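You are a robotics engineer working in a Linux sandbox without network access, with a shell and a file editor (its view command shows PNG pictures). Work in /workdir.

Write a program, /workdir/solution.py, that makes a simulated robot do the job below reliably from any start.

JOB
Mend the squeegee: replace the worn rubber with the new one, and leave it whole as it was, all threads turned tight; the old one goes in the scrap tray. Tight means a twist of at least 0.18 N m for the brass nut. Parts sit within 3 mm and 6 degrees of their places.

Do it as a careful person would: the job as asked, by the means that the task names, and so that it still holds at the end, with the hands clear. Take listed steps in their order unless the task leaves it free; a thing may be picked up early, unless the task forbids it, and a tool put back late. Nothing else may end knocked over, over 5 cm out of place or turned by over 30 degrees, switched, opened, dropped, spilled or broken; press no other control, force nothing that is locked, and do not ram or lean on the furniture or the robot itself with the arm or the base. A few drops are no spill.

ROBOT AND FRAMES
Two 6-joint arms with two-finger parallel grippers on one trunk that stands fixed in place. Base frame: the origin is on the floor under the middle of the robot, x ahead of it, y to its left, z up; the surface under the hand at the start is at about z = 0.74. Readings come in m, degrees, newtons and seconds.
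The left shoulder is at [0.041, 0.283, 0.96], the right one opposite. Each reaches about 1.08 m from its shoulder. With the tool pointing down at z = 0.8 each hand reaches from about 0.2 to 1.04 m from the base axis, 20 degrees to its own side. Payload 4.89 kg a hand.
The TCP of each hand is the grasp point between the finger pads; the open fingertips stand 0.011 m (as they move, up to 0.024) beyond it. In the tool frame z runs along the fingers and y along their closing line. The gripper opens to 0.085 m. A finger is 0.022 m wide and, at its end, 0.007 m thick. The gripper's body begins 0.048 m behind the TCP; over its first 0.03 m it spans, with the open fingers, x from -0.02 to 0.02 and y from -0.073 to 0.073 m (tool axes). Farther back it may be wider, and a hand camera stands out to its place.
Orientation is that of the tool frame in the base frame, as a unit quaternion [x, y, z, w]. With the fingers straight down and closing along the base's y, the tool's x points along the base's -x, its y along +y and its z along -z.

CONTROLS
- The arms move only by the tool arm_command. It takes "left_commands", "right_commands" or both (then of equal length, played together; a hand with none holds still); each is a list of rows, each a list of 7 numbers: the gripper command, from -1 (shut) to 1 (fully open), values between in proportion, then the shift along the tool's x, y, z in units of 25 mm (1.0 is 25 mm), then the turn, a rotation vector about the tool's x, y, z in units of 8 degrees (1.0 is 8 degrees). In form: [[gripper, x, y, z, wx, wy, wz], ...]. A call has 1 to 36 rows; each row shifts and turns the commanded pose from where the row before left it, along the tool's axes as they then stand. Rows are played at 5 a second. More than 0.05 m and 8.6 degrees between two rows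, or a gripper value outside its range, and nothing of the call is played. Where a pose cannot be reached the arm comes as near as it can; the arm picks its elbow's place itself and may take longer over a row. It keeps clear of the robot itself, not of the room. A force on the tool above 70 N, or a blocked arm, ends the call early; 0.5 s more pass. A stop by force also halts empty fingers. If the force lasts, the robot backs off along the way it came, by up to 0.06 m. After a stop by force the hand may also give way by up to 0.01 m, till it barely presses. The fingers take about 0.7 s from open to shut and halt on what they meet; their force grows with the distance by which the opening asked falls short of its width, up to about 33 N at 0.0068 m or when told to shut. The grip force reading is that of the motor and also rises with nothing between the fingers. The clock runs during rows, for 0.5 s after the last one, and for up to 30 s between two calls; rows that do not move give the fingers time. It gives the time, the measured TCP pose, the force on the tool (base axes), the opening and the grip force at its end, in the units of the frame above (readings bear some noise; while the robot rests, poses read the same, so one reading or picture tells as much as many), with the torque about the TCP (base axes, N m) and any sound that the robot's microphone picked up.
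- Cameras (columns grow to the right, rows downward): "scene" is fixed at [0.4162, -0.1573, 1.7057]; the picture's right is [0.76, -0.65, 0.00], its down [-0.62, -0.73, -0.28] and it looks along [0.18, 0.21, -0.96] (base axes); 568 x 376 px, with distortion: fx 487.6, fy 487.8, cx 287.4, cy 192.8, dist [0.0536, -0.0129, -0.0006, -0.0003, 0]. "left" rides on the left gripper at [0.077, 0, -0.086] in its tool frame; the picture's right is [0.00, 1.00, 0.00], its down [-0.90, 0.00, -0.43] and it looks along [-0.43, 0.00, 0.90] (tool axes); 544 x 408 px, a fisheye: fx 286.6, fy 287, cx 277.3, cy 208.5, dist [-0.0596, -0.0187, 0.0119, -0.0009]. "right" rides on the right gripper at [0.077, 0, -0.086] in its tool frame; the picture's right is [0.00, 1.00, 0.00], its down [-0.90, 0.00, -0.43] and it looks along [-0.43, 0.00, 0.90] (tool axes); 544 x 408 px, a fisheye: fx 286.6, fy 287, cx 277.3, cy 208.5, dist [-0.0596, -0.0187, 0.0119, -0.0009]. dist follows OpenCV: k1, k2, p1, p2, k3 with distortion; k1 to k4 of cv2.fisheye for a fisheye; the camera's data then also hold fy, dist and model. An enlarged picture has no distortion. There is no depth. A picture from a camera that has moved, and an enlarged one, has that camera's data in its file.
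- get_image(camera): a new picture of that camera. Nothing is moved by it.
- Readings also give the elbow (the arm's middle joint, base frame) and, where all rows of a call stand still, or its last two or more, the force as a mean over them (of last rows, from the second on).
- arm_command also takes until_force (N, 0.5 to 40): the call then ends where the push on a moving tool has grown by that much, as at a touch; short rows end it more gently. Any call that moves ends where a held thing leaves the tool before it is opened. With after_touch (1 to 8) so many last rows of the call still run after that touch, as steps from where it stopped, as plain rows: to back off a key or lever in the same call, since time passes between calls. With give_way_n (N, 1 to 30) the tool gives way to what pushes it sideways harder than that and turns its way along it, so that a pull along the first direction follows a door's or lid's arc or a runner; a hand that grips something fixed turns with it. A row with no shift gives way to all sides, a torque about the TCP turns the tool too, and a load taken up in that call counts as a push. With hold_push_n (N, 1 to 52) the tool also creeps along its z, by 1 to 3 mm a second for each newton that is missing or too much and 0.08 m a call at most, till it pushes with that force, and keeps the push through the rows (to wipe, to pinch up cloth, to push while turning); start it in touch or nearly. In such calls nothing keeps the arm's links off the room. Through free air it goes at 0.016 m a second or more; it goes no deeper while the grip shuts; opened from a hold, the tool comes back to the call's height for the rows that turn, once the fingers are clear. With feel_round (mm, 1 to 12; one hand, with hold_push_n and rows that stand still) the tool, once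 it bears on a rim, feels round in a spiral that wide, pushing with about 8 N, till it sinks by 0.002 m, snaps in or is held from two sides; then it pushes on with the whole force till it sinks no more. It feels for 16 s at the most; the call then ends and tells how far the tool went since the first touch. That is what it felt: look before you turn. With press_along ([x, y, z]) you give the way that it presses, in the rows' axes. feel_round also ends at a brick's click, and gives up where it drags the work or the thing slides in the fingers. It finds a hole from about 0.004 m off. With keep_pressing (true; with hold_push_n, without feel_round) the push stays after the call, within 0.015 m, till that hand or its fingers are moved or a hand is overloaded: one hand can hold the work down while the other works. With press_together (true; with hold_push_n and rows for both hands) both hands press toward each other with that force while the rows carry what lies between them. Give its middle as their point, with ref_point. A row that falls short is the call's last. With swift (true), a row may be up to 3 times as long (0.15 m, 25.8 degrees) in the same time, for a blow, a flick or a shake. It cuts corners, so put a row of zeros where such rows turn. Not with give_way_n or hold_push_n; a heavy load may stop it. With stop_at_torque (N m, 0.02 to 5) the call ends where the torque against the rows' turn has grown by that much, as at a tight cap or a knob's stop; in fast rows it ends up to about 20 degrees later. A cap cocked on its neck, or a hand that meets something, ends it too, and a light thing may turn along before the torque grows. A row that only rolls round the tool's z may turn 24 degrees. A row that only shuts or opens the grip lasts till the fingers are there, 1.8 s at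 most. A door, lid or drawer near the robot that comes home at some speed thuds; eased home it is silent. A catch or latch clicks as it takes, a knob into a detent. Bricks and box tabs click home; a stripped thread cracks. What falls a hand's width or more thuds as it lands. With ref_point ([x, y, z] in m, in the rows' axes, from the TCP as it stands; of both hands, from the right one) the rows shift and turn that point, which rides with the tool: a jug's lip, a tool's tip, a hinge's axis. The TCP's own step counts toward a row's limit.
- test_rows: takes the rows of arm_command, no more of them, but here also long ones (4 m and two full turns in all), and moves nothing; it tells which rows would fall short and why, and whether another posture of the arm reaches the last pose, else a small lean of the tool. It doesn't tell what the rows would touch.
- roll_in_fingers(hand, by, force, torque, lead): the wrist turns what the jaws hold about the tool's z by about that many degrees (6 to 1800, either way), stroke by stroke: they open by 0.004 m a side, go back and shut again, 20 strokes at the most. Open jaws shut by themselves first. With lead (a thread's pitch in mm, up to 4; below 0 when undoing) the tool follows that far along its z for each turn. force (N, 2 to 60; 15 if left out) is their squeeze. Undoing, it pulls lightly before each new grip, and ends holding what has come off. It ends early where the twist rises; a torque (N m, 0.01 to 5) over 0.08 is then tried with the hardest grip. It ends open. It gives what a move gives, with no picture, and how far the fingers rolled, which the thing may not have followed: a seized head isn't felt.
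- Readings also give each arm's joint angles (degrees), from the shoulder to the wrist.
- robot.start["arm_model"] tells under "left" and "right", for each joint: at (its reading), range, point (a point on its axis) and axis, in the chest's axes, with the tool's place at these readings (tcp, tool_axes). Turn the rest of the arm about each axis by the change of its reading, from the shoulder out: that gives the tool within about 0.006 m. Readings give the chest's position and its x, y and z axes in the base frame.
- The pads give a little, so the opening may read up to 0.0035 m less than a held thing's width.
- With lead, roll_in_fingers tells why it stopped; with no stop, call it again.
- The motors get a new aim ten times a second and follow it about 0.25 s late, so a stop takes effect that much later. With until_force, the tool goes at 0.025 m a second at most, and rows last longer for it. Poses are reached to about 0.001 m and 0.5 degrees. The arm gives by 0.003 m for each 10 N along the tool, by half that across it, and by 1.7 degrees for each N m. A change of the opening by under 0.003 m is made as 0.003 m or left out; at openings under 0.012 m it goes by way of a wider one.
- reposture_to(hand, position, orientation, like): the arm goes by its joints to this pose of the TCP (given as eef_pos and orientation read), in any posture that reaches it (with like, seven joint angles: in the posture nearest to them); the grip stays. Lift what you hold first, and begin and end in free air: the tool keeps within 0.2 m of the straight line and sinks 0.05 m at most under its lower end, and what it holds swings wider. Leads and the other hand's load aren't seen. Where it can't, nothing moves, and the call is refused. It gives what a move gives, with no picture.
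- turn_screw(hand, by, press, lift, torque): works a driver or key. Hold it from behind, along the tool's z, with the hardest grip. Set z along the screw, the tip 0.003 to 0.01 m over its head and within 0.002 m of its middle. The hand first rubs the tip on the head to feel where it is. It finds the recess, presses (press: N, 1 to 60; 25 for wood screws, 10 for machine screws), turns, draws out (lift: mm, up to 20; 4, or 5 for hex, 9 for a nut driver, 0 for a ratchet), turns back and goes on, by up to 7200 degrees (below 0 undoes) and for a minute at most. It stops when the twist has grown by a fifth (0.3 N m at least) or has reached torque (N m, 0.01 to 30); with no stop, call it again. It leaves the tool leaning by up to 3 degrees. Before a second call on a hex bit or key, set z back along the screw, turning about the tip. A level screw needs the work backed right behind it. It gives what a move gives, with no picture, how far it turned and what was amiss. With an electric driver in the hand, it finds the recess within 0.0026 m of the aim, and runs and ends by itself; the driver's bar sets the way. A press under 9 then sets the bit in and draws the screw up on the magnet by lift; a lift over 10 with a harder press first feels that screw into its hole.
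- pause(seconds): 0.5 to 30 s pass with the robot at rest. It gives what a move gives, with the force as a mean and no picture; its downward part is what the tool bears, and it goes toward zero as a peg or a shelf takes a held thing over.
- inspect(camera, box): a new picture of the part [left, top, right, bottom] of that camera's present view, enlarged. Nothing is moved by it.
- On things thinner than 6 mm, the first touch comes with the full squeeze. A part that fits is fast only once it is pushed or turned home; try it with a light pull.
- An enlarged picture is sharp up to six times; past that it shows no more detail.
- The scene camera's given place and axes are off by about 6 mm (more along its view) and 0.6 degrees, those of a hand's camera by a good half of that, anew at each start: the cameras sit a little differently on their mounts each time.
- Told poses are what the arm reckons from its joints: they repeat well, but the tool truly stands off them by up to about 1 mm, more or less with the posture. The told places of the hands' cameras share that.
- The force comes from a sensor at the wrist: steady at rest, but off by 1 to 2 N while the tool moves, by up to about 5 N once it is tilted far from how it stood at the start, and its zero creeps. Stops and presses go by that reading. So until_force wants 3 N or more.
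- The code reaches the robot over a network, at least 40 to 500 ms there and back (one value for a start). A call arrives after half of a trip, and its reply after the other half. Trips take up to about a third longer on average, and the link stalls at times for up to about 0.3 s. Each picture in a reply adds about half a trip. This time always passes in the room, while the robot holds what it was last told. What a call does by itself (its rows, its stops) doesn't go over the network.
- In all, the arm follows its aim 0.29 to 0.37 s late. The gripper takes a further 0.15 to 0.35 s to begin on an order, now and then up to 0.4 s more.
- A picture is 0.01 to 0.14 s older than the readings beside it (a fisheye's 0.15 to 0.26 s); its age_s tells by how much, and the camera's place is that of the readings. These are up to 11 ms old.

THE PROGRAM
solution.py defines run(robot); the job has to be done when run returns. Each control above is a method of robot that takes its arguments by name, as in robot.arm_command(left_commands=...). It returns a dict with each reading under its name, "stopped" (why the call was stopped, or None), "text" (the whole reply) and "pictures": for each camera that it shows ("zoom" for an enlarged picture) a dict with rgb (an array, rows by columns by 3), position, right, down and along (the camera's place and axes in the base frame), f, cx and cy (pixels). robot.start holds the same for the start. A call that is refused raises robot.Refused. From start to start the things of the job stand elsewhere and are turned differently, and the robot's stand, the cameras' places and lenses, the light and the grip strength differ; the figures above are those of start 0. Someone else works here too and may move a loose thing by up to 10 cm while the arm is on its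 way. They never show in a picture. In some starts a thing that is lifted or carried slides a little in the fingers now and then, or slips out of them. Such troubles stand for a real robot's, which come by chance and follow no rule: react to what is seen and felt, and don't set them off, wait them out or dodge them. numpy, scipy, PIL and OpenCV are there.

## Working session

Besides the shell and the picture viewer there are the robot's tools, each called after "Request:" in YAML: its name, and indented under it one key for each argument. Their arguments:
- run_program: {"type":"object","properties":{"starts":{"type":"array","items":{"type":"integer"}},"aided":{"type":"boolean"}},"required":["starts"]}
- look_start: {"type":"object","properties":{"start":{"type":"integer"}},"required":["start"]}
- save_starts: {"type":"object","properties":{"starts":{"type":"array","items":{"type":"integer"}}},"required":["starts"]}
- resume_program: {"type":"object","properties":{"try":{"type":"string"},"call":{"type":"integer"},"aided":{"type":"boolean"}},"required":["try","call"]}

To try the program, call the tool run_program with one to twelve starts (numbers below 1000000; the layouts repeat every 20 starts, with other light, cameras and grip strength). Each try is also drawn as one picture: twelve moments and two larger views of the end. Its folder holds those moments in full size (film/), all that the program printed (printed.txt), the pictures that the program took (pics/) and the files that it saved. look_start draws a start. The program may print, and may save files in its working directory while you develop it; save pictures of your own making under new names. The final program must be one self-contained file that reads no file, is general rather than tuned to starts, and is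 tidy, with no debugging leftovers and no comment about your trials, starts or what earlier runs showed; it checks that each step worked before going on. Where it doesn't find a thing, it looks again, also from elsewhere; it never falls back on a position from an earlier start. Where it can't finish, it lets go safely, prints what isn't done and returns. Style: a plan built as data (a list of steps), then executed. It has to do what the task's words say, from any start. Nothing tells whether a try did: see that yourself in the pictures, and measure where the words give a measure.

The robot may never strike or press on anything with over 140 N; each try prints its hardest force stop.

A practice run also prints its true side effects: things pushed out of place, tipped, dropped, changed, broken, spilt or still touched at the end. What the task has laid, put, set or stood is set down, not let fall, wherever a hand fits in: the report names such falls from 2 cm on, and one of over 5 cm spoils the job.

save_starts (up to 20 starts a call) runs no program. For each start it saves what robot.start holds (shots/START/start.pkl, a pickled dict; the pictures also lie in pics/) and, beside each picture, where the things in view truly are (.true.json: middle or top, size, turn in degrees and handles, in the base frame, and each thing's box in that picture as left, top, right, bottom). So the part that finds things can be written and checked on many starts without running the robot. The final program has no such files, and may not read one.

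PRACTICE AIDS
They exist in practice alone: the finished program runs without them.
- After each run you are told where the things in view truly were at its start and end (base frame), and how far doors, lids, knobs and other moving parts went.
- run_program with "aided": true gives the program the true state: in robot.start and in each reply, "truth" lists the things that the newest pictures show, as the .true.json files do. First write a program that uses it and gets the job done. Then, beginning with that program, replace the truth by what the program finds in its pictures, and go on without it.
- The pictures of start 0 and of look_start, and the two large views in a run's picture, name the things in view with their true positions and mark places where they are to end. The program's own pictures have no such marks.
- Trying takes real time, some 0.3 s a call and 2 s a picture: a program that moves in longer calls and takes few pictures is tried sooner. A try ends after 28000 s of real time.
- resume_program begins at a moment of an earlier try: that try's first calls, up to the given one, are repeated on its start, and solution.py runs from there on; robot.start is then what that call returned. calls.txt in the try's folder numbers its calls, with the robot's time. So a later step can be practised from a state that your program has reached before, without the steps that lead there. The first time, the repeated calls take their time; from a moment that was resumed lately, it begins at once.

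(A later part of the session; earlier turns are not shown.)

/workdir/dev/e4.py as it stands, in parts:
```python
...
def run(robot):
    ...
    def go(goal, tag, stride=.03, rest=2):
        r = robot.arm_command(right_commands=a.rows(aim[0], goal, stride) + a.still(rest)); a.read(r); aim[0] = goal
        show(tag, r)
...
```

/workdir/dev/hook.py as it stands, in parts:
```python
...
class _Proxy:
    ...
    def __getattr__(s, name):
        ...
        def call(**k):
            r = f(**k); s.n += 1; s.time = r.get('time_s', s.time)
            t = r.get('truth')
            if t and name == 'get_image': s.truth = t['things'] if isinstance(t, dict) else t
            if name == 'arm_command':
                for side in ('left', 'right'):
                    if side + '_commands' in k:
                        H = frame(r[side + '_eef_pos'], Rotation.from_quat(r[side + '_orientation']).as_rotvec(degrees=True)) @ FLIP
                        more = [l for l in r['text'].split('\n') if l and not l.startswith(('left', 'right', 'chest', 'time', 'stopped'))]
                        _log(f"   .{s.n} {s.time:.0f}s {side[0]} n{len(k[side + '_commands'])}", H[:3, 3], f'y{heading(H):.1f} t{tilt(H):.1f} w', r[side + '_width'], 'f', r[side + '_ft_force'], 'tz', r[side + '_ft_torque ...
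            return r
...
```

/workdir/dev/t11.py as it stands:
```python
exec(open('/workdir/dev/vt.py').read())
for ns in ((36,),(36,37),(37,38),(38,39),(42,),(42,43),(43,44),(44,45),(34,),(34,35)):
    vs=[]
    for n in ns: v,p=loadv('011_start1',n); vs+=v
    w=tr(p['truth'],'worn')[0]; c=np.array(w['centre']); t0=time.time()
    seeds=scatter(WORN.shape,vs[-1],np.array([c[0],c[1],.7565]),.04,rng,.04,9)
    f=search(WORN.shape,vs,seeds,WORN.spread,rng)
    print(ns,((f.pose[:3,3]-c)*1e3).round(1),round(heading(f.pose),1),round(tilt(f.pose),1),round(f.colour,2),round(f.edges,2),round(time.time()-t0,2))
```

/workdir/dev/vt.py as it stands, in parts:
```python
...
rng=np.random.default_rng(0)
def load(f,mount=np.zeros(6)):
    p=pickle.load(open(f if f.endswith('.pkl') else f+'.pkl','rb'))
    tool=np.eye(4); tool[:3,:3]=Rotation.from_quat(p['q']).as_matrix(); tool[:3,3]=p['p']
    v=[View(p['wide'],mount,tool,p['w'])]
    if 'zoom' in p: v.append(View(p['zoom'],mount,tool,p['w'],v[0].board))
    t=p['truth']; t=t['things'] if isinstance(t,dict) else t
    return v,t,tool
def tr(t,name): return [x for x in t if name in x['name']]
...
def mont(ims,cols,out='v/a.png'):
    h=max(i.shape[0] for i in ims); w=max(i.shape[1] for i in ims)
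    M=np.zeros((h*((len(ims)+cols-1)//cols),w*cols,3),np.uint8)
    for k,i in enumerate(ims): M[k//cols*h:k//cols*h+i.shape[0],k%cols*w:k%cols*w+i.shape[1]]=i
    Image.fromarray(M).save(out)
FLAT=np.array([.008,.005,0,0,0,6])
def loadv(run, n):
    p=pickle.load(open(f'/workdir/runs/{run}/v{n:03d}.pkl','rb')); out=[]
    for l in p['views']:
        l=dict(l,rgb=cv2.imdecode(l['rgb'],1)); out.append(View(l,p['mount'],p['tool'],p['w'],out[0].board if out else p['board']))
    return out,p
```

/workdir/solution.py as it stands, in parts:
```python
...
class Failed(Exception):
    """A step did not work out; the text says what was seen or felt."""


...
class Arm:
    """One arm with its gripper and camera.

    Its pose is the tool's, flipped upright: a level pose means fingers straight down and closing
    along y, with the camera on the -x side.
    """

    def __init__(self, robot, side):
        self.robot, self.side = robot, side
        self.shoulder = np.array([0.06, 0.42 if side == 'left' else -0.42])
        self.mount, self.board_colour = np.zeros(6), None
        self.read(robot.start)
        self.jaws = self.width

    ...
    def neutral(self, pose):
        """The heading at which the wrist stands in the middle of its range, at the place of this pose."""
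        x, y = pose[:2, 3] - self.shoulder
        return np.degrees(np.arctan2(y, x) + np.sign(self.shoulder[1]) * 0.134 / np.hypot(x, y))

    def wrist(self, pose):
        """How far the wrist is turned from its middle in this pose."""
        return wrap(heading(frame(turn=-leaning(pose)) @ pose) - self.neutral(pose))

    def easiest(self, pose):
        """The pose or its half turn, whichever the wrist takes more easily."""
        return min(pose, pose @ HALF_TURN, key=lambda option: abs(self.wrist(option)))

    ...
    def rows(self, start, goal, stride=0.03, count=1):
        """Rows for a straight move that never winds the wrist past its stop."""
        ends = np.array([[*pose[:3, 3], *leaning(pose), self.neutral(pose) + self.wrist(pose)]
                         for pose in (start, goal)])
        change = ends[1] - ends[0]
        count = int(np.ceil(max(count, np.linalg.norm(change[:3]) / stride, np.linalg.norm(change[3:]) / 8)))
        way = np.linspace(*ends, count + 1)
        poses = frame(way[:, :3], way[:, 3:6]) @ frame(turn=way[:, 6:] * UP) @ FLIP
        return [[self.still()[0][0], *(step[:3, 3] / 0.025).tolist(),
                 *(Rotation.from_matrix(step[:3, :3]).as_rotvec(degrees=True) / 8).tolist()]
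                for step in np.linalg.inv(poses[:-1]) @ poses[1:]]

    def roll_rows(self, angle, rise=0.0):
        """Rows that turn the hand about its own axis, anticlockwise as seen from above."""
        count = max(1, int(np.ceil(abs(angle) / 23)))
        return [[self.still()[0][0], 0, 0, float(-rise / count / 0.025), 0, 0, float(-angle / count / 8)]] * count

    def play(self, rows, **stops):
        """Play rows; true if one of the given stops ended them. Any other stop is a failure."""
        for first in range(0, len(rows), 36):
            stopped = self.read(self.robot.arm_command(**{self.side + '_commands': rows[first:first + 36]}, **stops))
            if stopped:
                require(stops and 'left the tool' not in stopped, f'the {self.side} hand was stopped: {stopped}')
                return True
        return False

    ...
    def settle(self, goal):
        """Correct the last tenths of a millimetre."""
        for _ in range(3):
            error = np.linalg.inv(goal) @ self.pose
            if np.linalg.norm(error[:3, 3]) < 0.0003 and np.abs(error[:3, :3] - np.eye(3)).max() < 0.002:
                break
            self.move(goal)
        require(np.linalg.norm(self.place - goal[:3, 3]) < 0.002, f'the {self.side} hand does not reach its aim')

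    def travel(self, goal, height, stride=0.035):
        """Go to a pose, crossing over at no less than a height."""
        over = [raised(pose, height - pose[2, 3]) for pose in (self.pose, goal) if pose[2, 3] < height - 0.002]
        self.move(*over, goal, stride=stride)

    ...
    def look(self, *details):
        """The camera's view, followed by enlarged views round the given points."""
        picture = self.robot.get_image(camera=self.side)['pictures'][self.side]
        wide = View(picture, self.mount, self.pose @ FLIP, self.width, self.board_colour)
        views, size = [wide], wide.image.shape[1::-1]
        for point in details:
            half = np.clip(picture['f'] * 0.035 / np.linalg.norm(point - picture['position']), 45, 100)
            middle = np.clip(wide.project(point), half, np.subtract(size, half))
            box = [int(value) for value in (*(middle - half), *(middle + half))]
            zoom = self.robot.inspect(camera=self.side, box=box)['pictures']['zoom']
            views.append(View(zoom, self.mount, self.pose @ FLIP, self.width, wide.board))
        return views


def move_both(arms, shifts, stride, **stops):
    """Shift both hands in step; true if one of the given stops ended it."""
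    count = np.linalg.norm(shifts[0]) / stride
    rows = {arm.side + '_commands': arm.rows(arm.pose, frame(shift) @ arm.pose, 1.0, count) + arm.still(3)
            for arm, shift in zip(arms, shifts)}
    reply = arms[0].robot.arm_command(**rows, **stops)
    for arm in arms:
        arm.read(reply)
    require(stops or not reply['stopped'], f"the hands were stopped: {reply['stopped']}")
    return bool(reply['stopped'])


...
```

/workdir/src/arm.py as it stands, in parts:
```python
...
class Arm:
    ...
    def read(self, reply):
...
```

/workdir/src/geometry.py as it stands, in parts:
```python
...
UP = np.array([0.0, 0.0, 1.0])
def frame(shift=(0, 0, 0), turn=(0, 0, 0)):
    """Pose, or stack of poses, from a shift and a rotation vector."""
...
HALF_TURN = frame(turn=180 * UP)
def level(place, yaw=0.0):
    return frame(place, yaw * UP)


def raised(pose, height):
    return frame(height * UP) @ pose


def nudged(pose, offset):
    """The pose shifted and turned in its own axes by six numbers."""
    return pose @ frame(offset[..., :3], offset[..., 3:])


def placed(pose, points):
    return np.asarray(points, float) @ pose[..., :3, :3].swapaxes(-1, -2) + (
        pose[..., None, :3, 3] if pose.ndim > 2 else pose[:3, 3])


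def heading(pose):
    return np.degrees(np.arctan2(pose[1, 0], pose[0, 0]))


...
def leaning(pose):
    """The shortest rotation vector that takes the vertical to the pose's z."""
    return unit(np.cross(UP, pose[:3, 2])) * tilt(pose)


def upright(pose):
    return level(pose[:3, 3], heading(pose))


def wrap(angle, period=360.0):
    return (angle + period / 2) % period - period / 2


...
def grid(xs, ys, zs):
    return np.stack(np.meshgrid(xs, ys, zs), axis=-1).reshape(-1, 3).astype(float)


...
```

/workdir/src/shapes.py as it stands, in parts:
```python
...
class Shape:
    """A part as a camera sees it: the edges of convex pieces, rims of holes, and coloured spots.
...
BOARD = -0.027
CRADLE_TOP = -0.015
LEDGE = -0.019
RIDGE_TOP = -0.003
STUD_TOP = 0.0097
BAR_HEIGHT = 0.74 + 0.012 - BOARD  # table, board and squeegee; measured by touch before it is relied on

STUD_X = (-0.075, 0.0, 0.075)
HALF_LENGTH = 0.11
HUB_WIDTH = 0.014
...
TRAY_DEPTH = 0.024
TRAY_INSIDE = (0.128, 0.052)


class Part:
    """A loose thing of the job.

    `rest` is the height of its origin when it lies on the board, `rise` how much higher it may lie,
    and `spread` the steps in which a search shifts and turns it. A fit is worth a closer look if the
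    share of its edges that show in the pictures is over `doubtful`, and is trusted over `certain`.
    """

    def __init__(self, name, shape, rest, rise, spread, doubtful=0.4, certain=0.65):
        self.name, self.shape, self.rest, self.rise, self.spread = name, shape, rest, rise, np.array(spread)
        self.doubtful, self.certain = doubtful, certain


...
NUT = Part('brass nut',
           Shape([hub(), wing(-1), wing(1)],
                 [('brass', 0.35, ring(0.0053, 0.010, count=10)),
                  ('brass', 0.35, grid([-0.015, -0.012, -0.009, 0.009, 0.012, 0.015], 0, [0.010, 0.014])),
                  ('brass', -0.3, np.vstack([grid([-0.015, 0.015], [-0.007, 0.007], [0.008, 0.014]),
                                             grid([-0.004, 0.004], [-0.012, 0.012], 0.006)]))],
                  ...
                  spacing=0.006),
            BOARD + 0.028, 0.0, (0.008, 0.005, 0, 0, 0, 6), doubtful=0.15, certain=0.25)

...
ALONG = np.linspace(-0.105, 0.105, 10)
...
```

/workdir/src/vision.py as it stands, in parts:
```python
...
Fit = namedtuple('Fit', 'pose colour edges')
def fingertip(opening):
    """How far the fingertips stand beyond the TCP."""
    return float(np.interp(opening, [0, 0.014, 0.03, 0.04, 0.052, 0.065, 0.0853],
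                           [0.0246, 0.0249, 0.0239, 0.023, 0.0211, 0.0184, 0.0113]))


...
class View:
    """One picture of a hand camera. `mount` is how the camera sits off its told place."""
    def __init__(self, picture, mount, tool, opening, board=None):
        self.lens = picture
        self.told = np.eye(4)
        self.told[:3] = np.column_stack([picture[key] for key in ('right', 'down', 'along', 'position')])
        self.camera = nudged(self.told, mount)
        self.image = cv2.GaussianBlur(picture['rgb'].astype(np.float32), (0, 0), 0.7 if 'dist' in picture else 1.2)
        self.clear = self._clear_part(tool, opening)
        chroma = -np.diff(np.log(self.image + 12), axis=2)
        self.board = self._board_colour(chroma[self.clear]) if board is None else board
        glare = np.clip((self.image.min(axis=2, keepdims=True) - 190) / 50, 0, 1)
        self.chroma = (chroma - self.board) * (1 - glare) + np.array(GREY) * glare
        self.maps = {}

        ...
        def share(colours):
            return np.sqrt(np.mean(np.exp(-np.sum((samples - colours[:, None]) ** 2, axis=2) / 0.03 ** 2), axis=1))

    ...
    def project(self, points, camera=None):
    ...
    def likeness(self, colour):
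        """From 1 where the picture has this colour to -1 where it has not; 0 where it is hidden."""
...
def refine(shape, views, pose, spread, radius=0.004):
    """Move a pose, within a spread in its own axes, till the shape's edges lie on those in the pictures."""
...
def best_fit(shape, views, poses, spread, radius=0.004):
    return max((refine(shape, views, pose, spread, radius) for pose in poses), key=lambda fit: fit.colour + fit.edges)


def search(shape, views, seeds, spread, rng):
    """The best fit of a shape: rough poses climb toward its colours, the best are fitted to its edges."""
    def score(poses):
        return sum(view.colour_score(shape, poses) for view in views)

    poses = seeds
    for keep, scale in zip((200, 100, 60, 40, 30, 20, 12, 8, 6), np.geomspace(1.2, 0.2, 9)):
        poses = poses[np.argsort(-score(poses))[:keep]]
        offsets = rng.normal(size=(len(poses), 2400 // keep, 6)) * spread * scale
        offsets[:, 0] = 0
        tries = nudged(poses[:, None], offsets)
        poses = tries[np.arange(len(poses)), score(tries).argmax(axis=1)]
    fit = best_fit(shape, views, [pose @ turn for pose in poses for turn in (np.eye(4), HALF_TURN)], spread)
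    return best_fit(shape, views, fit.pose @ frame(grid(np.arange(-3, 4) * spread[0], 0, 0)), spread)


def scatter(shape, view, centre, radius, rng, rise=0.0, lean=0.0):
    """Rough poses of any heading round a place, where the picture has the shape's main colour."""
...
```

```bash
cd /workdir; python - <<'EOF'
s=open('src/vision.py').read()
s=s.replace("""    fit = best_fit(shape, views, [pose @ turn for pose in poses for turn in (np.eye(4), HALF_TURN)], spread)
    return best_fit(shape, views, fit.pose @ frame(grid(np.arange(-3, 4) * spread[0], 0, 0)), spread)
""","""    rough = best_fit(shape, views, poses, spread).pose
    poses = rough @ frame(grid(np.arange(-3, 4) * spread[0], 0, 0))
    return best_fit(shape, views, [*poses, *(poses @ HALF_TURN)], spread)
""")
s=s.replace("    return max((refine(shape, views, pose, spread, radius) for pose in poses), key=lambda fit: fit.colour + fit.edges)","    fits = [refine(shape, views, pose, spread, radius) for pose in poses]\n    return max(fits, key=lambda fit: fit.colour + 2 * fit.edges)")
open('src/vision.py','w').write(s)
EOF
python dev/t11.py
cat > dev/t12.py <<'EOF'
exec(open('/workdir/dev/vt.py').read())
ims=[]
for run,n in (('011_start1',18),('011_start1',21),('011_start1',28),('011_start1',30),('011_start0',4),('011_start2',20)):
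    v,p=loadv(run,n); ims.append(cv2.resize(v[0].lens['rgb'],None,fx=1,fy=1))
    if n in(18,4): ims.append(np.uint8(127+127*v[0].likeness('handle'))[...,None].repeat(3,2))
mont(ims,4)
EOF
python dev/t12.py
```

```text
(36,) [ -0.8  -1.6 -15. ] -1.6 10.4 0.58 0.47 0.83
(36, 37) [0.2 0.1 0.9] -0.6 0.8 0.62 0.7 1.37
(37, 38) [0.3 0.1 1.2] -0.6 0.8 0.55 0.77 1.23
(38, 39) [0.2 0.4 0.6] -0.6 0.2 0.54 0.66 1.24
(42,) [-6.5 -0.5 -3.6] -1.9 13.3 0.59 0.57 0.65
(42, 43) [0.1 0.3 0.7] -0.6 0.5 0.61 0.68 1.24
(43, 44) [0.1 0.3 0.6] -0.5 0.2 0.52 0.76 1.12
(44, 45) [0.1 0.1 0.8] -0.5 0.5 0.5 0.68 1.22
(34,) [-0.5  0.7  0. ] -90.3 1.9 0.82 0.6 0.59
(34, 35) [-0.7  0.5  0.9] -90.1 0.2 0.83 0.71 1.23
```

View /workdir/v/a.png

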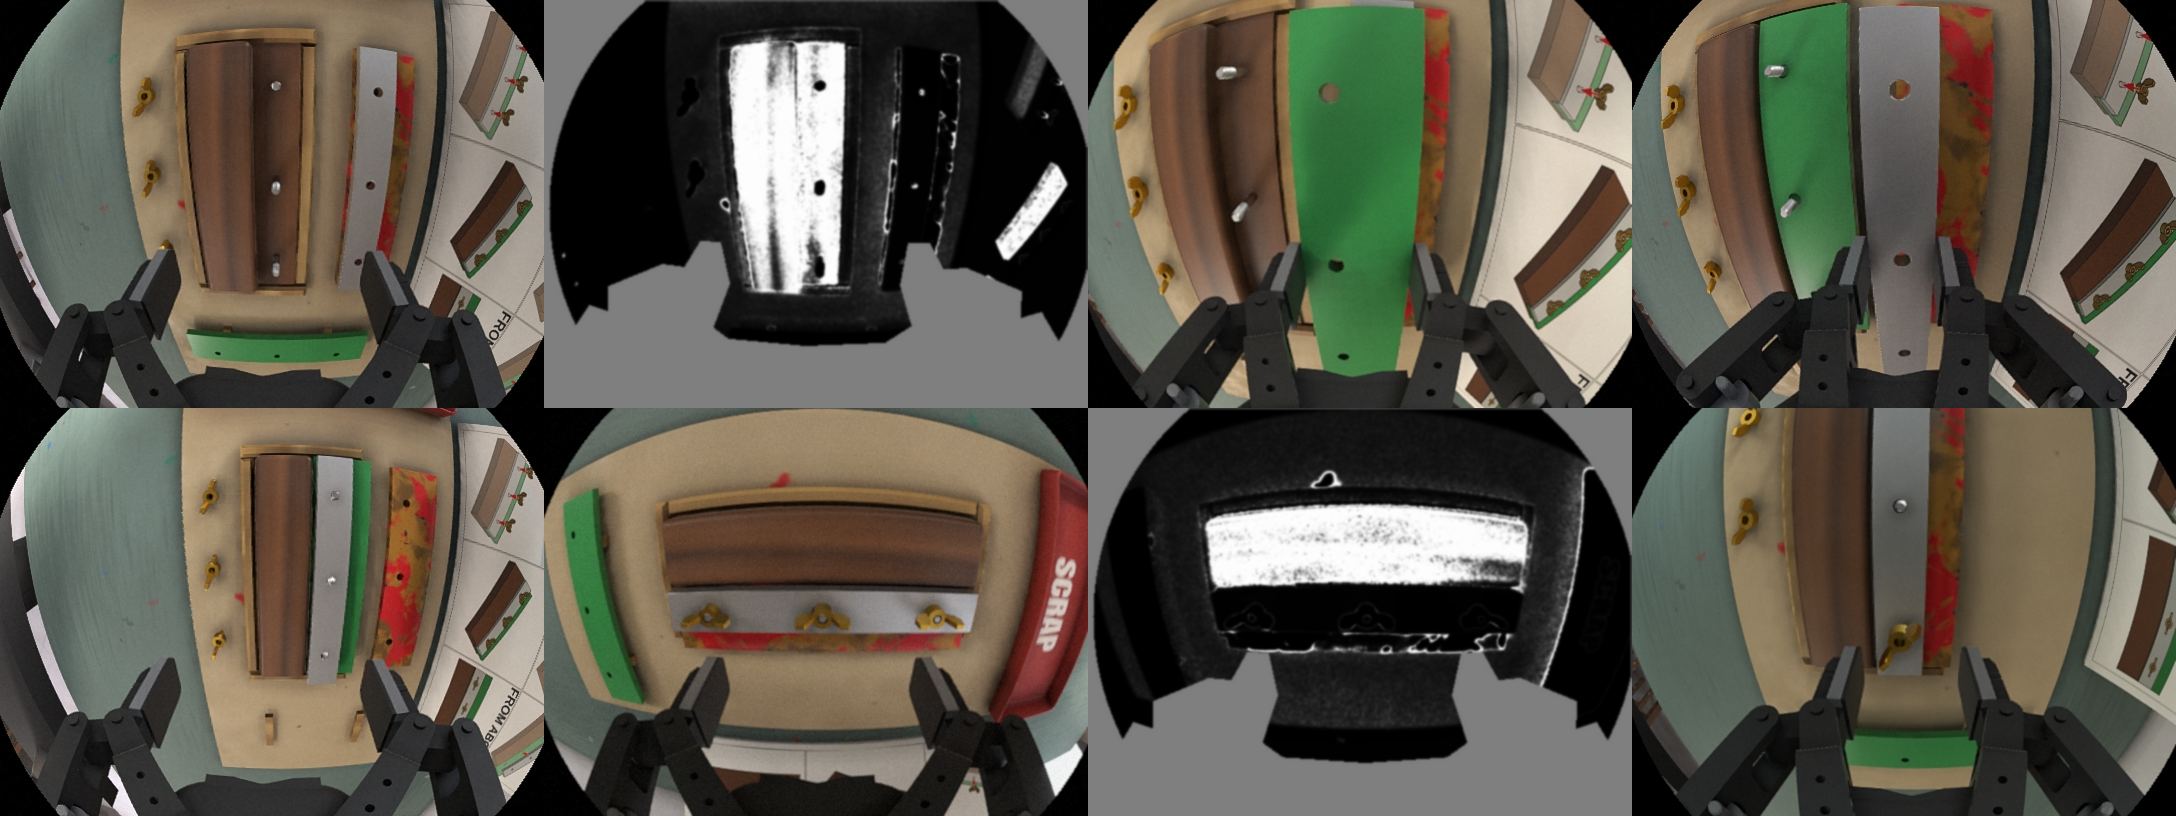

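```bash
cd /workdir; cat > dev/t13.py <<'EOF'
exec(open('/workdir/dev/vt.py').read())
ims=[]
_,p0=loadv('011_start1',18); _,p1=loadv('011_start0',13)
for run,n,z in (('011_start1',18,-.015),('011_start1',18,-.003),('011_start0',8,-.015),('011_start0',8,-.003)):
    v,p=loadv(run,n)
    if n==8: v[0].camera=nudged(v[0].told,p1['mount']); S=p1['squeegee']
    else: S=p['squeegee'] @ frame([0,.0012,0])
    xs=np.arange(-.14,.14,.00025); ys=np.arange(-.09,.045,.00025)
    P=np.stack([*np.meshgrid(xs,ys),np.full((len(ys),len(xs)),z)],-1)
    u=v[0].project(placed(S,P.reshape(-1,3))).reshape(len(ys),len(xs),2).astype(np.float32)
    im=cv2.remap(v[0].lens['rgb'],u,None,cv2.INTER_CUBIC); im=np.clip(im*1.4,0,255).astype(np.uint8)
    for x in np.arange(-.14,.14,.01): cv2.line(im,(int((x+.14)*4000+.5),0),(int((x+.14)*4000+.5),12),(0,255,255)); cv2.putText(im,f'{x*100:.0f}',(int((x+.14)*4000)-8,25),0,.35,(0,0,255))
    for y in np.arange(-.09,.045,.01): cv2.line(im,(0,int((y+.09)*4000+.5)),(12,int((y+.09)*4000+.5)),(0,255,255)); cv2.putText(im,f'{y*100:.0f}',(14,int((y+.09)*4000)+4),0,.35,(0,0,255))
    ims.append(im)
mont(ims,2)
EOF
python dev/t13.py
```

```text
(no output)
```

View /workdir/v/a.png

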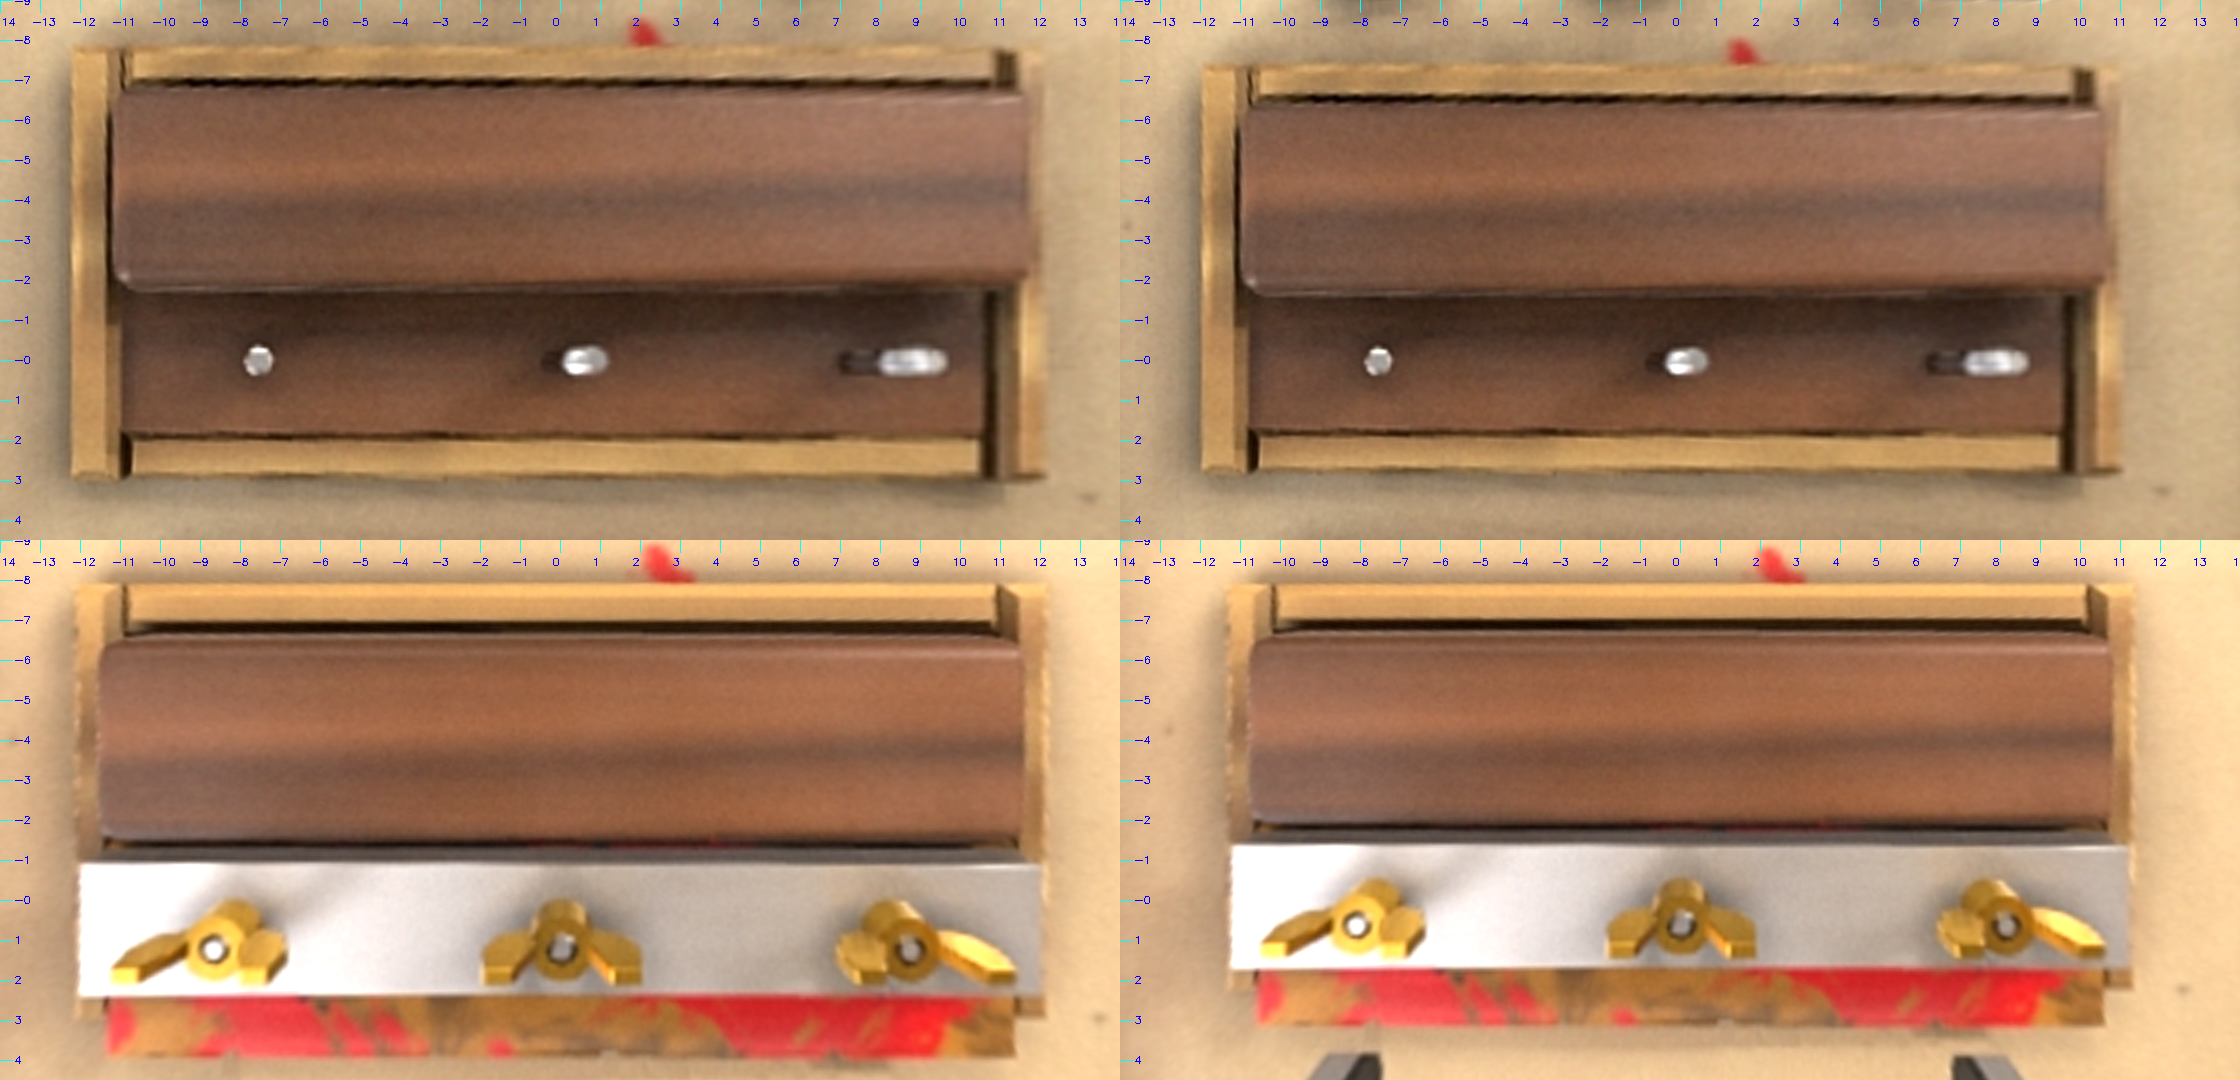

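```bash
cd /workdir; cat >> src/shapes.py <<'EOF'

# The handle's ridge and the cradle round it show at every stage of the job.
RIDGE_Y = (-0.066, -0.017)
CRADLE = Shape([np.vstack([grid([-HALF_LENGTH, HALF_LENGTH], RIDGE_Y, [LEDGE, RIDGE_TOP - 0.003]),
                           grid([-0.1085, 0.1085], np.add(RIDGE_Y, [0.0015, -0.0015]), RIDGE_TOP - 0.0008),
                           grid([-0.107, 0.107], np.add(RIDGE_Y, [0.003, -0.003]), RIDGE_TOP)]),
                grid([-0.107, 0.107], [-0.078, -0.070], [BOARD, CRADLE_TOP]),
                *(grid([side * 0.113, side * 0.121], [-0.078, 0.029], [BOARD, CRADLE_TOP]) for side in (-1, 1))],
               [('handle', 0.6, grid(ALONG, np.linspace(-0.062, -0.021, 4), RIDGE_TOP)),
                ('handle', -0.4, np.vstack([grid(ALONG, -0.076, CRADLE_TOP),
                                            grid([-0.12, 0.12], np.linspace(-0.07, 0.02, 5), CRADLE_TOP)]))],
               screens=[grid([-HALF_LENGTH, HALF_LENGTH], [-0.016, 0.016], [BOARD, 0])], spacing=0.005)
EOF
cat > dev/t14.py <<'EOF'
exec(open('/workdir/dev/vt.py').read())
for run,ns in (('011_start1',(10,13,18,23,24,26,30,31,34,35)),('011_start0',(10,13,15,16)),('011_start2',(10,17,18,19,20))):
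  for n in ns:
    vs,p=loadv(run,n); S=p['squeegee']; h=tr(p['truth'],'handle')
    if not h: continue
    T=level(h[0]['centre'],-90+wrap(h[0]['yaw']+90,180))@frame([0,.024,.009]); t0=time.time()
    seeds=nudged(S,rng.uniform(-1,1,(20000,6))*[.12,.12,0,0,0,25])
    f=search(CRADLE,vs[:1],seeds,FLAT,rng)
    print(run,n,((f.pose[:3,3]-T[:3,3])*1e3).round(1),((f.pose[:3,3]-S[:3,3])*1e3).round(1),round(heading(f.pose)-heading(T),1),round(f.colour,2),round(f.edges,2),round(time.time()-t0,2))
EOF
python dev/t14.py
```

```text
011_start1 10 [ 0.5 -0.8 -0.3] [-0.4 -0.4 -0. ] 0.2 0.78 0.34 0.9
011_start1 13 [-11.    8.2   0.2] [-10.8   8.    0. ] -6.5 0.27 0.28 0.72
011_start1 18 [-1.2 -0.3  0.2] [1.  0.5 0. ] -0.9 0.66 0.43 0.84
011_start1 23 [ 0.7 -4.5 -0.3] [-0.1 -3.6  0. ] -0.1 0.81 0.43 0.86
011_start1 24 [-0.3 -2.6 -0.3] [-1.1 -1.6 -0. ] -0.2 0.69 0.66 0.7
011_start1 26 [-1.6  0.6  0.2] [0.6 1.4 0. ] -0.1 0.66 0.67 0.87
011_start1 30 [-1.2 -0.1  0.2] [-0.6  0.3 -0. ] 0.0 0.82 0.43 0.91
011_start1 31 [-1.9 -0.4  0.2] [-1.3  0.   0. ] -0.1 0.56 0.7 0.89
011_start1 34 [-2.1  0.2  0.2] [-1.6  0.6  0. ] -0.1 0.67 0.63 1.03
011_start1 35 [1.5 0.3 0.2] [2.  0.7 0. ] -0.1 0.18 0.59 0.89
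011_start0 10 [ 0.   0.5 -0.4] [-0.8 -0.   0. ] 0.9 0.74 0.39 0.85
011_start0 13 [ 0.4  8.  -0.4] [-0.5  7.5 -0. ] 0.2 0.57 0.65 0.89
011_start0 15 [ 0.2 -0.1 -0.4] [ 0.4 -4.6  0. ] 0.2 0.58 0.66 0.89
011_start0 16 [ 0.7  0.8 -0.4] [ 2.9  3.1 -0. ] -0.3 0.53 0.62 0.85
011_start2 10 [-3.7 -1.3 -0.7] [-2.5 -0.2  0. ] 0.1 0.8 0.41 0.96
011_start2 17 [-1.2  0.3 -1.1] [ 3.   2.7 -0. ] 0.9 0.58 0.53 0.87
011_start2 18 [-0.1  1.2 -1.1] [-4.9 -7.8 -0. ] -0.5 0.54 0.87 0.86
011_start2 19 [-1.6 -2.4 -1.1] [  6.7 -18.6  -0. ] -0.4 0.54 0.77 0.86
011_start2 20 [ 0.1 -1.2 -1.1] [-5.7 -9.8 -0. ] -0.6 0.53 0.62 0.89
```

```bash
cd /workdir; cat > src/arm.py <<'EOF'


# ---------------------------------------------------------------- moving

FLIP = np.diag([-1.0, 1.0, -1.0, 1.0])
ROW_UNITS = np.array([0.025, 0.025, 0.025, 8, 8, 8])
OPEN = 0.085
SHUT = 0.0


class Failed(Exception):
    """A step did not work out; the text says what was seen or felt."""


def require(condition, complaint):
    if not condition:
        raise Failed(complaint)


class Arm:
    """One arm with its gripper and camera.

    `pose` is measured and `aim` is commanded. Both are the tool's, flipped upright: a level pose
    means fingers straight down and closing along y, with the camera on the -x side.
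    """

    def __init__(self, robot, side):
        self.robot, self.side = robot, side
        self.shoulder = np.array([0.06, 0.42 if side == 'left' else -0.42])
        self.mount, self.board_colour = np.zeros(6), None
        self.aim, self.zero = np.eye(4), np.zeros((2, 3))
        self.read(robot.start)
        self.jaws = self.width

    def read(self, reply, rows=()):
        """Take over the readings after these rows; gives why they were stopped, if they were."""
        turn = Rotation.from_quat(reply[self.side + '_orientation']).as_rotvec(degrees=True)
        self.pose = frame(reply[self.side + '_eef_pos'], turn) @ FLIP
        self.place = self.pose[:3, 3]
        self.width = reply[self.side + '_width']
        self.wrench = np.array([reply[self.side + '_ft_force'], reply[self.side + '_ft_torque']])
        for row in rows:
            self.aim = nudged(self.aim @ FLIP, row[1:] * ROW_UNITS) @ FLIP
        if reply['stopped'] or np.linalg.norm(self.aim[:3, 3] - self.place) > 0.008:
            self.aim = self.pose
        return reply['stopped']

    def tare(self):
        self.zero = self.wrench @ self.pose[:3, :3]

    @property
    def force(self):
        return self.wrench[0] - self.pose[:3, :3] @ self.zero[0]

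    @property
    def twist(self):
        return self.wrench[1] @ self.pose[:3, 2] - self.zero[1, 2]

    def distance(self, pose):
        return np.linalg.norm(pose[:2, 3] - self.shoulder)

    def neutral(self, pose):
        """The heading at which the wrist stands in the middle of its range, at the place of this pose."""
        x, y = pose[:2, 3] - self.shoulder
        return np.degrees(np.arctan2(y, x) + np.sign(self.shoulder[1]) * 0.134 / np.hypot(x, y))

    def wrist(self, pose):
        """How far the wrist is turned from its middle in this pose."""
        return wrap(heading(frame(turn=-leaning(pose)) @ pose) - self.neutral(pose))

    def easiest(self, pose):
        """The pose or its half turn, whichever the wrist takes more easily."""
        return min(pose, pose @ HALF_TURN, key=lambda option: abs(self.wrist(option)))

    def row(self, shift=(0, 0, 0), turn=(0, 0, 0)):
        return [min(2 * self.jaws / OPEN - 1, 1.0), *(np.append(shift, turn) / ROW_UNITS).tolist()]

    def rows(self, start, goal, stride=0.03, count=1):
        """Rows for a straight move that never winds the wrist past its stop."""
        ends = np.array([[*pose[:3, 3], *leaning(pose), self.neutral(pose) + self.wrist(pose)]
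                         for pose in (start, goal)])
        change = ends[1] - ends[0]
        count = int(np.ceil(max(count, np.linalg.norm(change[:3]) / stride, np.linalg.norm(change[3:]) / 8)))
        way = np.linspace(*ends, count + 1)
        poses = frame(way[:, :3], way[:, 3:6]) @ frame(turn=way[:, 6:] * UP) @ FLIP
        return [self.row(step[:3, 3], Rotation.from_matrix(step[:3, :3]).as_rotvec(degrees=True))
                for step in np.linalg.inv(poses[:-1]) @ poses[1:]]

    def roll_rows(self, angle, rise=0.0):
        """Rows that turn the hand about its own axis, anticlockwise as seen from above."""
        count = max(1, int(np.ceil(abs(angle) / 23)))
        return [self.row(-rise / count * UP, -angle / count * UP)] * count

    def play(self, rows, **stops):
        """Play rows; true if one of the given stops ended them. Any other stop is a failure."""
        for first in range(0, len(rows), 36):
            batch = rows[first:first + 36]
            stopped = self.read(self.robot.arm_command(**{self.side + '_commands': batch}, **stops), batch)
            if stopped:
                require(stops and 'left the tool' not in stopped, f'the {self.side} hand was stopped: {stopped}')
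                return True
        return False

    def move(self, *goals, stride=0.03):
        legs = zip([self.aim, *goals], goals)
        self.play([row for leg in legs for row in self.rows(*leg, stride)] + [self.row()] * 2)

    def push(self, goal, force, stride):
        """Go toward a pose; true if a touch ended the move."""
        return self.play(self.rows(self.aim, goal, stride), until_force=force)

    def settle(self, goal):
        """Get closer to a pose than one move does. The arm ignores tiny steps, so each try makes a hop."""
        aim = goal
        self.move(aim)
        for _ in range(4):
            error = self.place - goal[:3, 3]
            if np.hypot(*error[:2]) < 0.0004:
                break
            aim = frame(-0.5 * error) @ aim
            self.move(raised(aim, 0.003), aim)
        require(np.linalg.norm(self.place - goal[:3, 3]) < 0.002, f'the {self.side} hand does not reach its aim')

    def travel(self, goal, height):
        """Go to a pose, crossing over at no less than a height."""
        over = [raised(pose, height - pose[2, 3]) for pose in (self.aim, goal) if pose[2, 3] < height - 0.002]
        self.move(*over, goal, stride=0.035)

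    def set_jaws(self, width):
        self.jaws = width
        self.play([self.row()])

    def look(self, *details):
        """The camera's view, followed by enlarged views round the given points."""
        picture = self.robot.get_image(camera=self.side)['pictures'][self.side]
        wide = View(picture, self.mount, self.pose @ FLIP, self.width, self.board_colour)
        views, size = [wide], wide.image.shape[1::-1]
        for point in details:
            half = np.clip(picture['f'] * 0.035 / np.linalg.norm(point - picture['position']), 45, 100)
            middle = np.clip(wide.project(point), half, np.subtract(size, half))
            box = [int(value) for value in (*(middle - half), *(middle + half))]
            zoom = self.robot.inspect(camera=self.side, box=box)['pictures']['zoom']
            views.append(View(zoom, self.mount, self.pose @ FLIP, self.width, wide.board))
        return views


def move_both(arms, shifts, stride, **stops):
    """Shift both hands in step; true if one of the given stops ended it."""
    count = max(1, np.linalg.norm(shifts, axis=1).max() / stride)
    rows = [arm.rows(arm.aim, frame(shift) @ arm.aim, 1.0, count) + [arm.row()] * 3 for arm, shift in zip(arms, shifts)]
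    reply = arms[0].robot.arm_command(**{arm.side + '_commands': own for arm, own in zip(arms, rows)}, **stops)
    for arm, own in zip(arms, rows):
        arm.read(reply, own)
    require(stops or not reply['stopped'], f"the hands were stopped: {reply['stopped']}")
    return bool(reply['stopped'])
EOF
cat > src/bench.py <<'EOF'


# ---------------------------------------------------------------- finding, taking and setting down

CROSSING = 0.075  # an empty hand crosses the work with its TCP this high
CLEARANCE = STUD_TOP + 0.007  # a carried part's lowest point stays this high
LOOKOUTS = [(-0.05, 0.0), (-0.05, 0.14), (-0.05, -0.14), (-0.17, 0.0)]
NUT_GRIP = 0.0025 + fingertip(HUB_WIDTH)  # height of the TCP over the foot of a nut that it holds
NUT_OPENING = 0.044
BITE = 0.006  # how far the fingertips reach down the sides of a strip

Load = namedtuple('Load', 'key grasp origin width')


class Bench:
    """Both arms, what is known of the things before them, and the skills that all steps share."""

    def __init__(self, robot):
        self.rng = np.random.default_rng(0)
        self.arms = [Arm(robot, 'left'), Arm(robot, 'right')]
        self.arm = self.arms[0]
        self.frames = {}  # the squeegee's pose as each arm measures it
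        self.places = {}  # where each part was last, in the squeegee's axes; the nuts go by their numbers
        self.load = None

    @property
    def squeegee(self):
        return self.frames[self.arm]

    def at(self, x, y, z, yaw=0.0):
        return self.squeegee @ level([x, y, z], yaw)

    def height(self, pose):
        return pose[2, 3] - self.squeegee[2, 3]

    def note(self, key, pose):
        self.places[key] = np.linalg.inv(self.squeegee) @ pose

    def where(self, key):
        return self.squeegee @ self.places[key]

    def update_squeegee(self, pose):
        """Take over a new measure of its place and heading, for both arms."""
        change = raised(upright(pose), -self.height(pose)) @ np.linalg.inv(self.squeegee)
        self.frames = {arm: change @ old for arm, old in self.frames.items()}

    def go(self, pose, arm=None):
        (arm or self.arm).travel(pose, (self.squeegee[2, 3] if self.frames else BAR_HEIGHT) + CROSSING)

    def park(self, arm):
        aside = level([0.5, arm.shoulder[1] + (self.squeegee[1, 3] / 2 if self.frames else 0), 1.0])
        if np.linalg.norm(arm.place - aside[:3, 3]) > 0.03:
            self.go(aside, arm)

    def switch(self, arm):
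        """Work with this arm; the other one gets out of its way."""
        self.park(self.arms[arm is self.arms[0]])
        self.arm = arm
        return arm

    def use(self, *poses):
        """Work with the arm that reaches these poses more easily."""
        return self.switch(min(self.arms, key=lambda arm: max(map(arm.distance, poses)) - 0.02 * (arm is self.arm)))

    def look_from(self, pose, *details):
        self.go(pose)
        return self.arm.look(*details)

    def fit_near(self, shape, views, pose, spread):
        """The best fit within a few times the spread of a pose."""
        seeds = nudged(pose, self.rng.normal(size=(2000, 6)) * spread * 1.5)
        return search(shape, views, seeds, np.array(spread), self.rng)

    def fit_within(self, part, views, pose, radius, avoid):
        """The best fit of any heading within a radius of a pose, away from the poses to avoid."""
        centre = np.append(pose[:2, 3], self.squeegee[2, 3] + part.rest)
        seeds = scatter(part.shape, views[-1], centre, radius, self.rng, part.rise, part.spread[3] * 1.5)
        for other in avoid:
            seeds = seeds[np.linalg.norm(seeds[:, :2, 3] - other[:2, 3], axis=1) > 0.022]
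        if not len(seeds):
            return Fit(pose, -1, 0)
        fit = search(part.shape, views, seeds, part.spread, self.rng)
        flat = refine(part.shape, views, upright(fit.pose), part.spread * [1, 1, 1, 0, 0, 1])
        return flat if flat.edges > fit.edges - 0.06 else fit

    def spot(self, part, guess, avoid=()):
        """A view that shows a part, and its rough pose. The search widens from where it is thought to be."""
        self.arm.jaws = OPEN
        for x, y in LOOKOUTS:
            lookout = level([guess[0, 3] + x, guess[1, 3] + y, self.squeegee[2, 3] + 0.15], heading(guess))
            views = self.look_from(self.arm.easiest(lookout))
            for radius in (0.03, 0.13, 0.33):
                fit = self.fit_within(part, views, guess, radius, avoid)
                if fit.colour > 0.35 and fit.edges > part.doubtful:
                    return views, fit.pose
        raise Failed(f'the {part.name} is not to be seen')

    def locate(self, part, key=None, avoid=()):
        """The pose of a part on which two views agree."""
        key = part if key is None else key
        views, pose = self.spot(part, self.where(key), avoid)
        for turn in (25, -25, 70):
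            above = raised(upright(pose), max(0.085, CROSSING - self.height(pose)))
            views = views[-1:] + self.look_from(self.arm.easiest(above) @ frame(turn=turn * UP))
            fit = self.fit_within(part, views, pose, 0.04, avoid)
            if fit.colour > 0.35:
                pose = fit.pose
                self.note(key, pose)
                if fit.edges > part.certain:
                    return pose
        raise Failed(f'the views of the {part.name} do not agree')

    def refind_squeegee(self):
        """The board is loose, so after a mishap see whether the cradle still stands where it did."""
        arm, pose, views = self.use(self.squeegee), self.squeegee, []
        arm.jaws = OPEN
        for height, yaw, reach in ((0.14, 90, 0.12), (0.09, 0, 0.01)):
            views += self.look_from(arm.easiest(pose @ level([0, -0.02, height], yaw)))
            seeds = nudged(pose, self.rng.uniform(-1, 1, (20000, 6)) * [reach, reach, 0, 0, 0, 200 * reach])
            fit = search(CRADLE, views, seeds, ON_BOARD, self.rng)
            require(fit.colour > 0.4 and fit.pose[:3, 0] @ pose[:3, 0] > 0, 'the cradle is not clearly seen')
            pose = fit.pose
        ends = grid([-HALF_LENGTH, HALF_LENGTH], 0, 0)
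        if np.abs(placed(np.linalg.inv(self.squeegee) @ pose, ends) - ends).max() > 0.003:
            self.update_squeegee(pose)

    def feel(self, spot, margin, force=3):
        """How far over a spot the shut fingers meet something, pressing with a force."""
        arm = self.arm
        arm.jaws = SHUT
        self.go(arm.easiest(raised(spot, fingertip(SHUT) + margin)))
        require(arm.push(raised(arm.aim, -margin - 0.012), force, 0.001), 'the fingers met nothing')
        return arm.place[2] - fingertip(SHUT) - spot[2, 3]

    def reach(self, grip, opening, slack):
        """Lower the open fingers to a grip; true if nothing kept them more than the slack from it."""
        arm = self.arm
        arm.jaws = opening
        self.go(grip @ frame(0.028 * UP))
        arm.tare()
        return not arm.push(grip, 4, 0.003) or placed(np.linalg.inv(grip), arm.place)[2] < slack

    def take(self, key, pose, width, lowest, clearance=CLEARANCE):
        """Shut the fingers on a part at this pose and lift its lowest point clear of the work."""
        arm = self.arm
        arm.set_jaws(SHUT)
        require(abs(arm.width - width + 0.001) < 0.003, f'the fingers shut to {arm.width * 1000:.0f} mm')
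        self.load = Load(key, np.linalg.inv(arm.pose) @ pose, pose, arm.width)
        rise = max(0.012, self.squeegee[2, 3] + clearance - lowest)
        require(not arm.push(raised(arm.aim, rise), 12, 0.005), 'the part is caught')

    def holding(self):
        return self.load is not None and self.arm.width > self.load.width - 0.003

    def load_pose(self):
        return self.arm.pose @ self.load.grasp

    def hand_for(self, pose):
        return pose @ np.linalg.inv(self.load.grasp)

    def carry(self, pose, turned_by=1.0):
        """Bring the load to a pose; it has its last heading after the given share of the way."""
        aim = self.hand_for(pose)
        self.arm.move(frame((1 - turned_by) * (self.arm.place - aim[:3, 3])) @ aim, aim, stride=0.02)
        require(self.holding(), 'the part slipped out of the fingers')

    def regard_load(self, shape, spread, *details):
        """Measure anew how the load sits in the fingers."""
        pose = self.load_pose()
        views = self.arm.look(*(placed(pose, point) for point in details))
        fit = refine(shape, views, pose, spread)
        if fit.edges < 0.75:
            fit = max(fit, self.fit_near(shape, views, pose, spread), key=lambda option: option.edges)
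        require(fit.edges > 0.6, 'the part in the fingers is not clearly seen')
        self.load = self.load._replace(grasp=np.linalg.inv(self.arm.pose) @ facing(fit.pose, pose))

    def lower_load(self, pose):
        """Lower the load till it bears on something; gives how far over the height of a pose that is."""
        arm = self.arm
        if not arm.push(raised(arm.aim, pose[2, 3] + 0.005 - self.load_pose()[2, 3]), 4, 0.003):
            arm.push(raised(arm.aim, -0.012), 3, 0.001)
        require(self.holding(), 'the part slipped out of the fingers')
        return self.load_pose()[2, 3] - pose[2, 3]

    def release(self):
        """Open the fingers a little and draw them clear."""
        arm = self.arm
        if self.load:
            self.note(self.load.key, self.load_pose())
            self.load = None
        if arm.jaws == SHUT:
            arm.set_jaws(min(arm.width + 0.012, OPEN))
        arm.move(arm.aim @ frame(0.035 * UP))

    def let_go(self):
        """After a failure: put back what is still held and lift the hand clear."""
        try:
            if self.holding():
                arm, origin = self.arm, self.load.origin
                arm.move(raised(arm.aim, max(0.0, CLEARANCE + 0.005 - self.height(self.load_pose()))), stride=0.005)
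                self.carry(raised(origin, max(0.012, CLEARANCE + 0.005 - self.height(origin))))
                self.lower_load(origin)
        finally:
            self.release()

    def pick_strip(self, strip, pose, goal):
        """Take a strip across its middle, or beside that where the fingers find no room."""
        arm = self.arm
        turn = min(np.eye(4), HALF_TURN, key=lambda turn: max(abs(arm.wrist(end @ turn)) for end in (pose, goal)))
        depth = strip.thickness / 2 - BITE + fingertip(strip.width)
        for along in (0, 0.025, -0.025):
            if self.reach(pose @ frame([along, 0, depth]) @ turn, strip.width + 0.013, slack=0.001):
                return self.take(strip, pose, strip.width, placed(pose, strip.shape.hulls[0].points)[:, 2].min())
            arm.move(arm.aim @ frame(0.02 * UP))
        raise Failed(f'the fingers find no room beside the {strip.name}')

    def see_nut(self, pose, rise):
        """Two enlarged views of a place, and the nut that stands there at up to a rise, if there is one."""
        self.arm.jaws = NUT_OPENING
        above = self.arm.easiest(raised(pose, CROSSING - self.height(pose)))
        views = [self.look_from(above @ frame([x, 0, 0]), placed(pose, 0.01 * UP))[1] for x in (0.06, -0.01)]
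        seeds = pose @ frame(self.rng.uniform([-0.006, -0.006, -0.001], [0.006, 0.006, rise], (4000, 3)),
                             self.rng.uniform(-90, 90, (4000, 1)) * UP)
        fit = search(NUT.shape, views, seeds, np.array([0.0015, 0.0015, 0.0015, 0, 0, 8]), self.rng)
        return views, fit.pose if fit.colour > 0.45 and fit.edges > 0.75 else None

    def find_nut(self, number):
        """The pose of a loose nut: the one left under this number, or else one that no other number claims."""
        nut = self.see_nut(upright(self.where(number)), 0.002)[1]
        if nut is None:
            others = [self.where(other) for other in range(len(STUD_X)) if other != number]
            nut = self.see_nut(self.locate(NUT, number, others), 0.002)[1]
        require(nut is not None, 'the nut does not stand upright')
        self.note(number, nut)
        return nut

    def pick_nut(self, number):
        nut = self.find_nut(number)
        require(self.reach(self.arm.easiest(raised(nut, NUT_GRIP)), 0.03, slack=0.002), 'the nut is boxed in')
        passes_others = abs(self.places[number][0, 3] - STUD_X[number]) > 0.03
        self.take(number, nut, HUB_WIDTH, nut[2, 3], CLEARANCE + 0.008 * passes_others)
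EOF
python - <<'EOF'
s=open('/workdir/src/geometry.py').read()
s=s.replace('''def wrap(angle''','''def facing(pose, other):
    """The pose or its half turn, whichever heads more like the other."""
    return pose if pose[:3, 0] @ other[:3, 0] > 0 else pose @ HALF_TURN


def wrap(angle''')
open('/workdir/src/geometry.py','w').write(s)
s=open('/workdir/src/shapes.py').read()
s=s.replace("BOARD + 0.028, 0.0, (0.008, 0.005, 0, 0, 0, 6), doubtful","BOARD + 0.028, 0.0, ON_BOARD, doubtful")
s=s.replace("TRAY_INSIDE = (0.128, 0.052)\n","TRAY_INSIDE = (0.128, 0.052)\nON_BOARD = np.array([0.008, 0.005, 0, 0, 0, 6])  # the steps of a search for a thing that lies flat at a known height\n")
open('/workdir/src/shapes.py','w').write(s)
EOF
```

```text
(no output)
```

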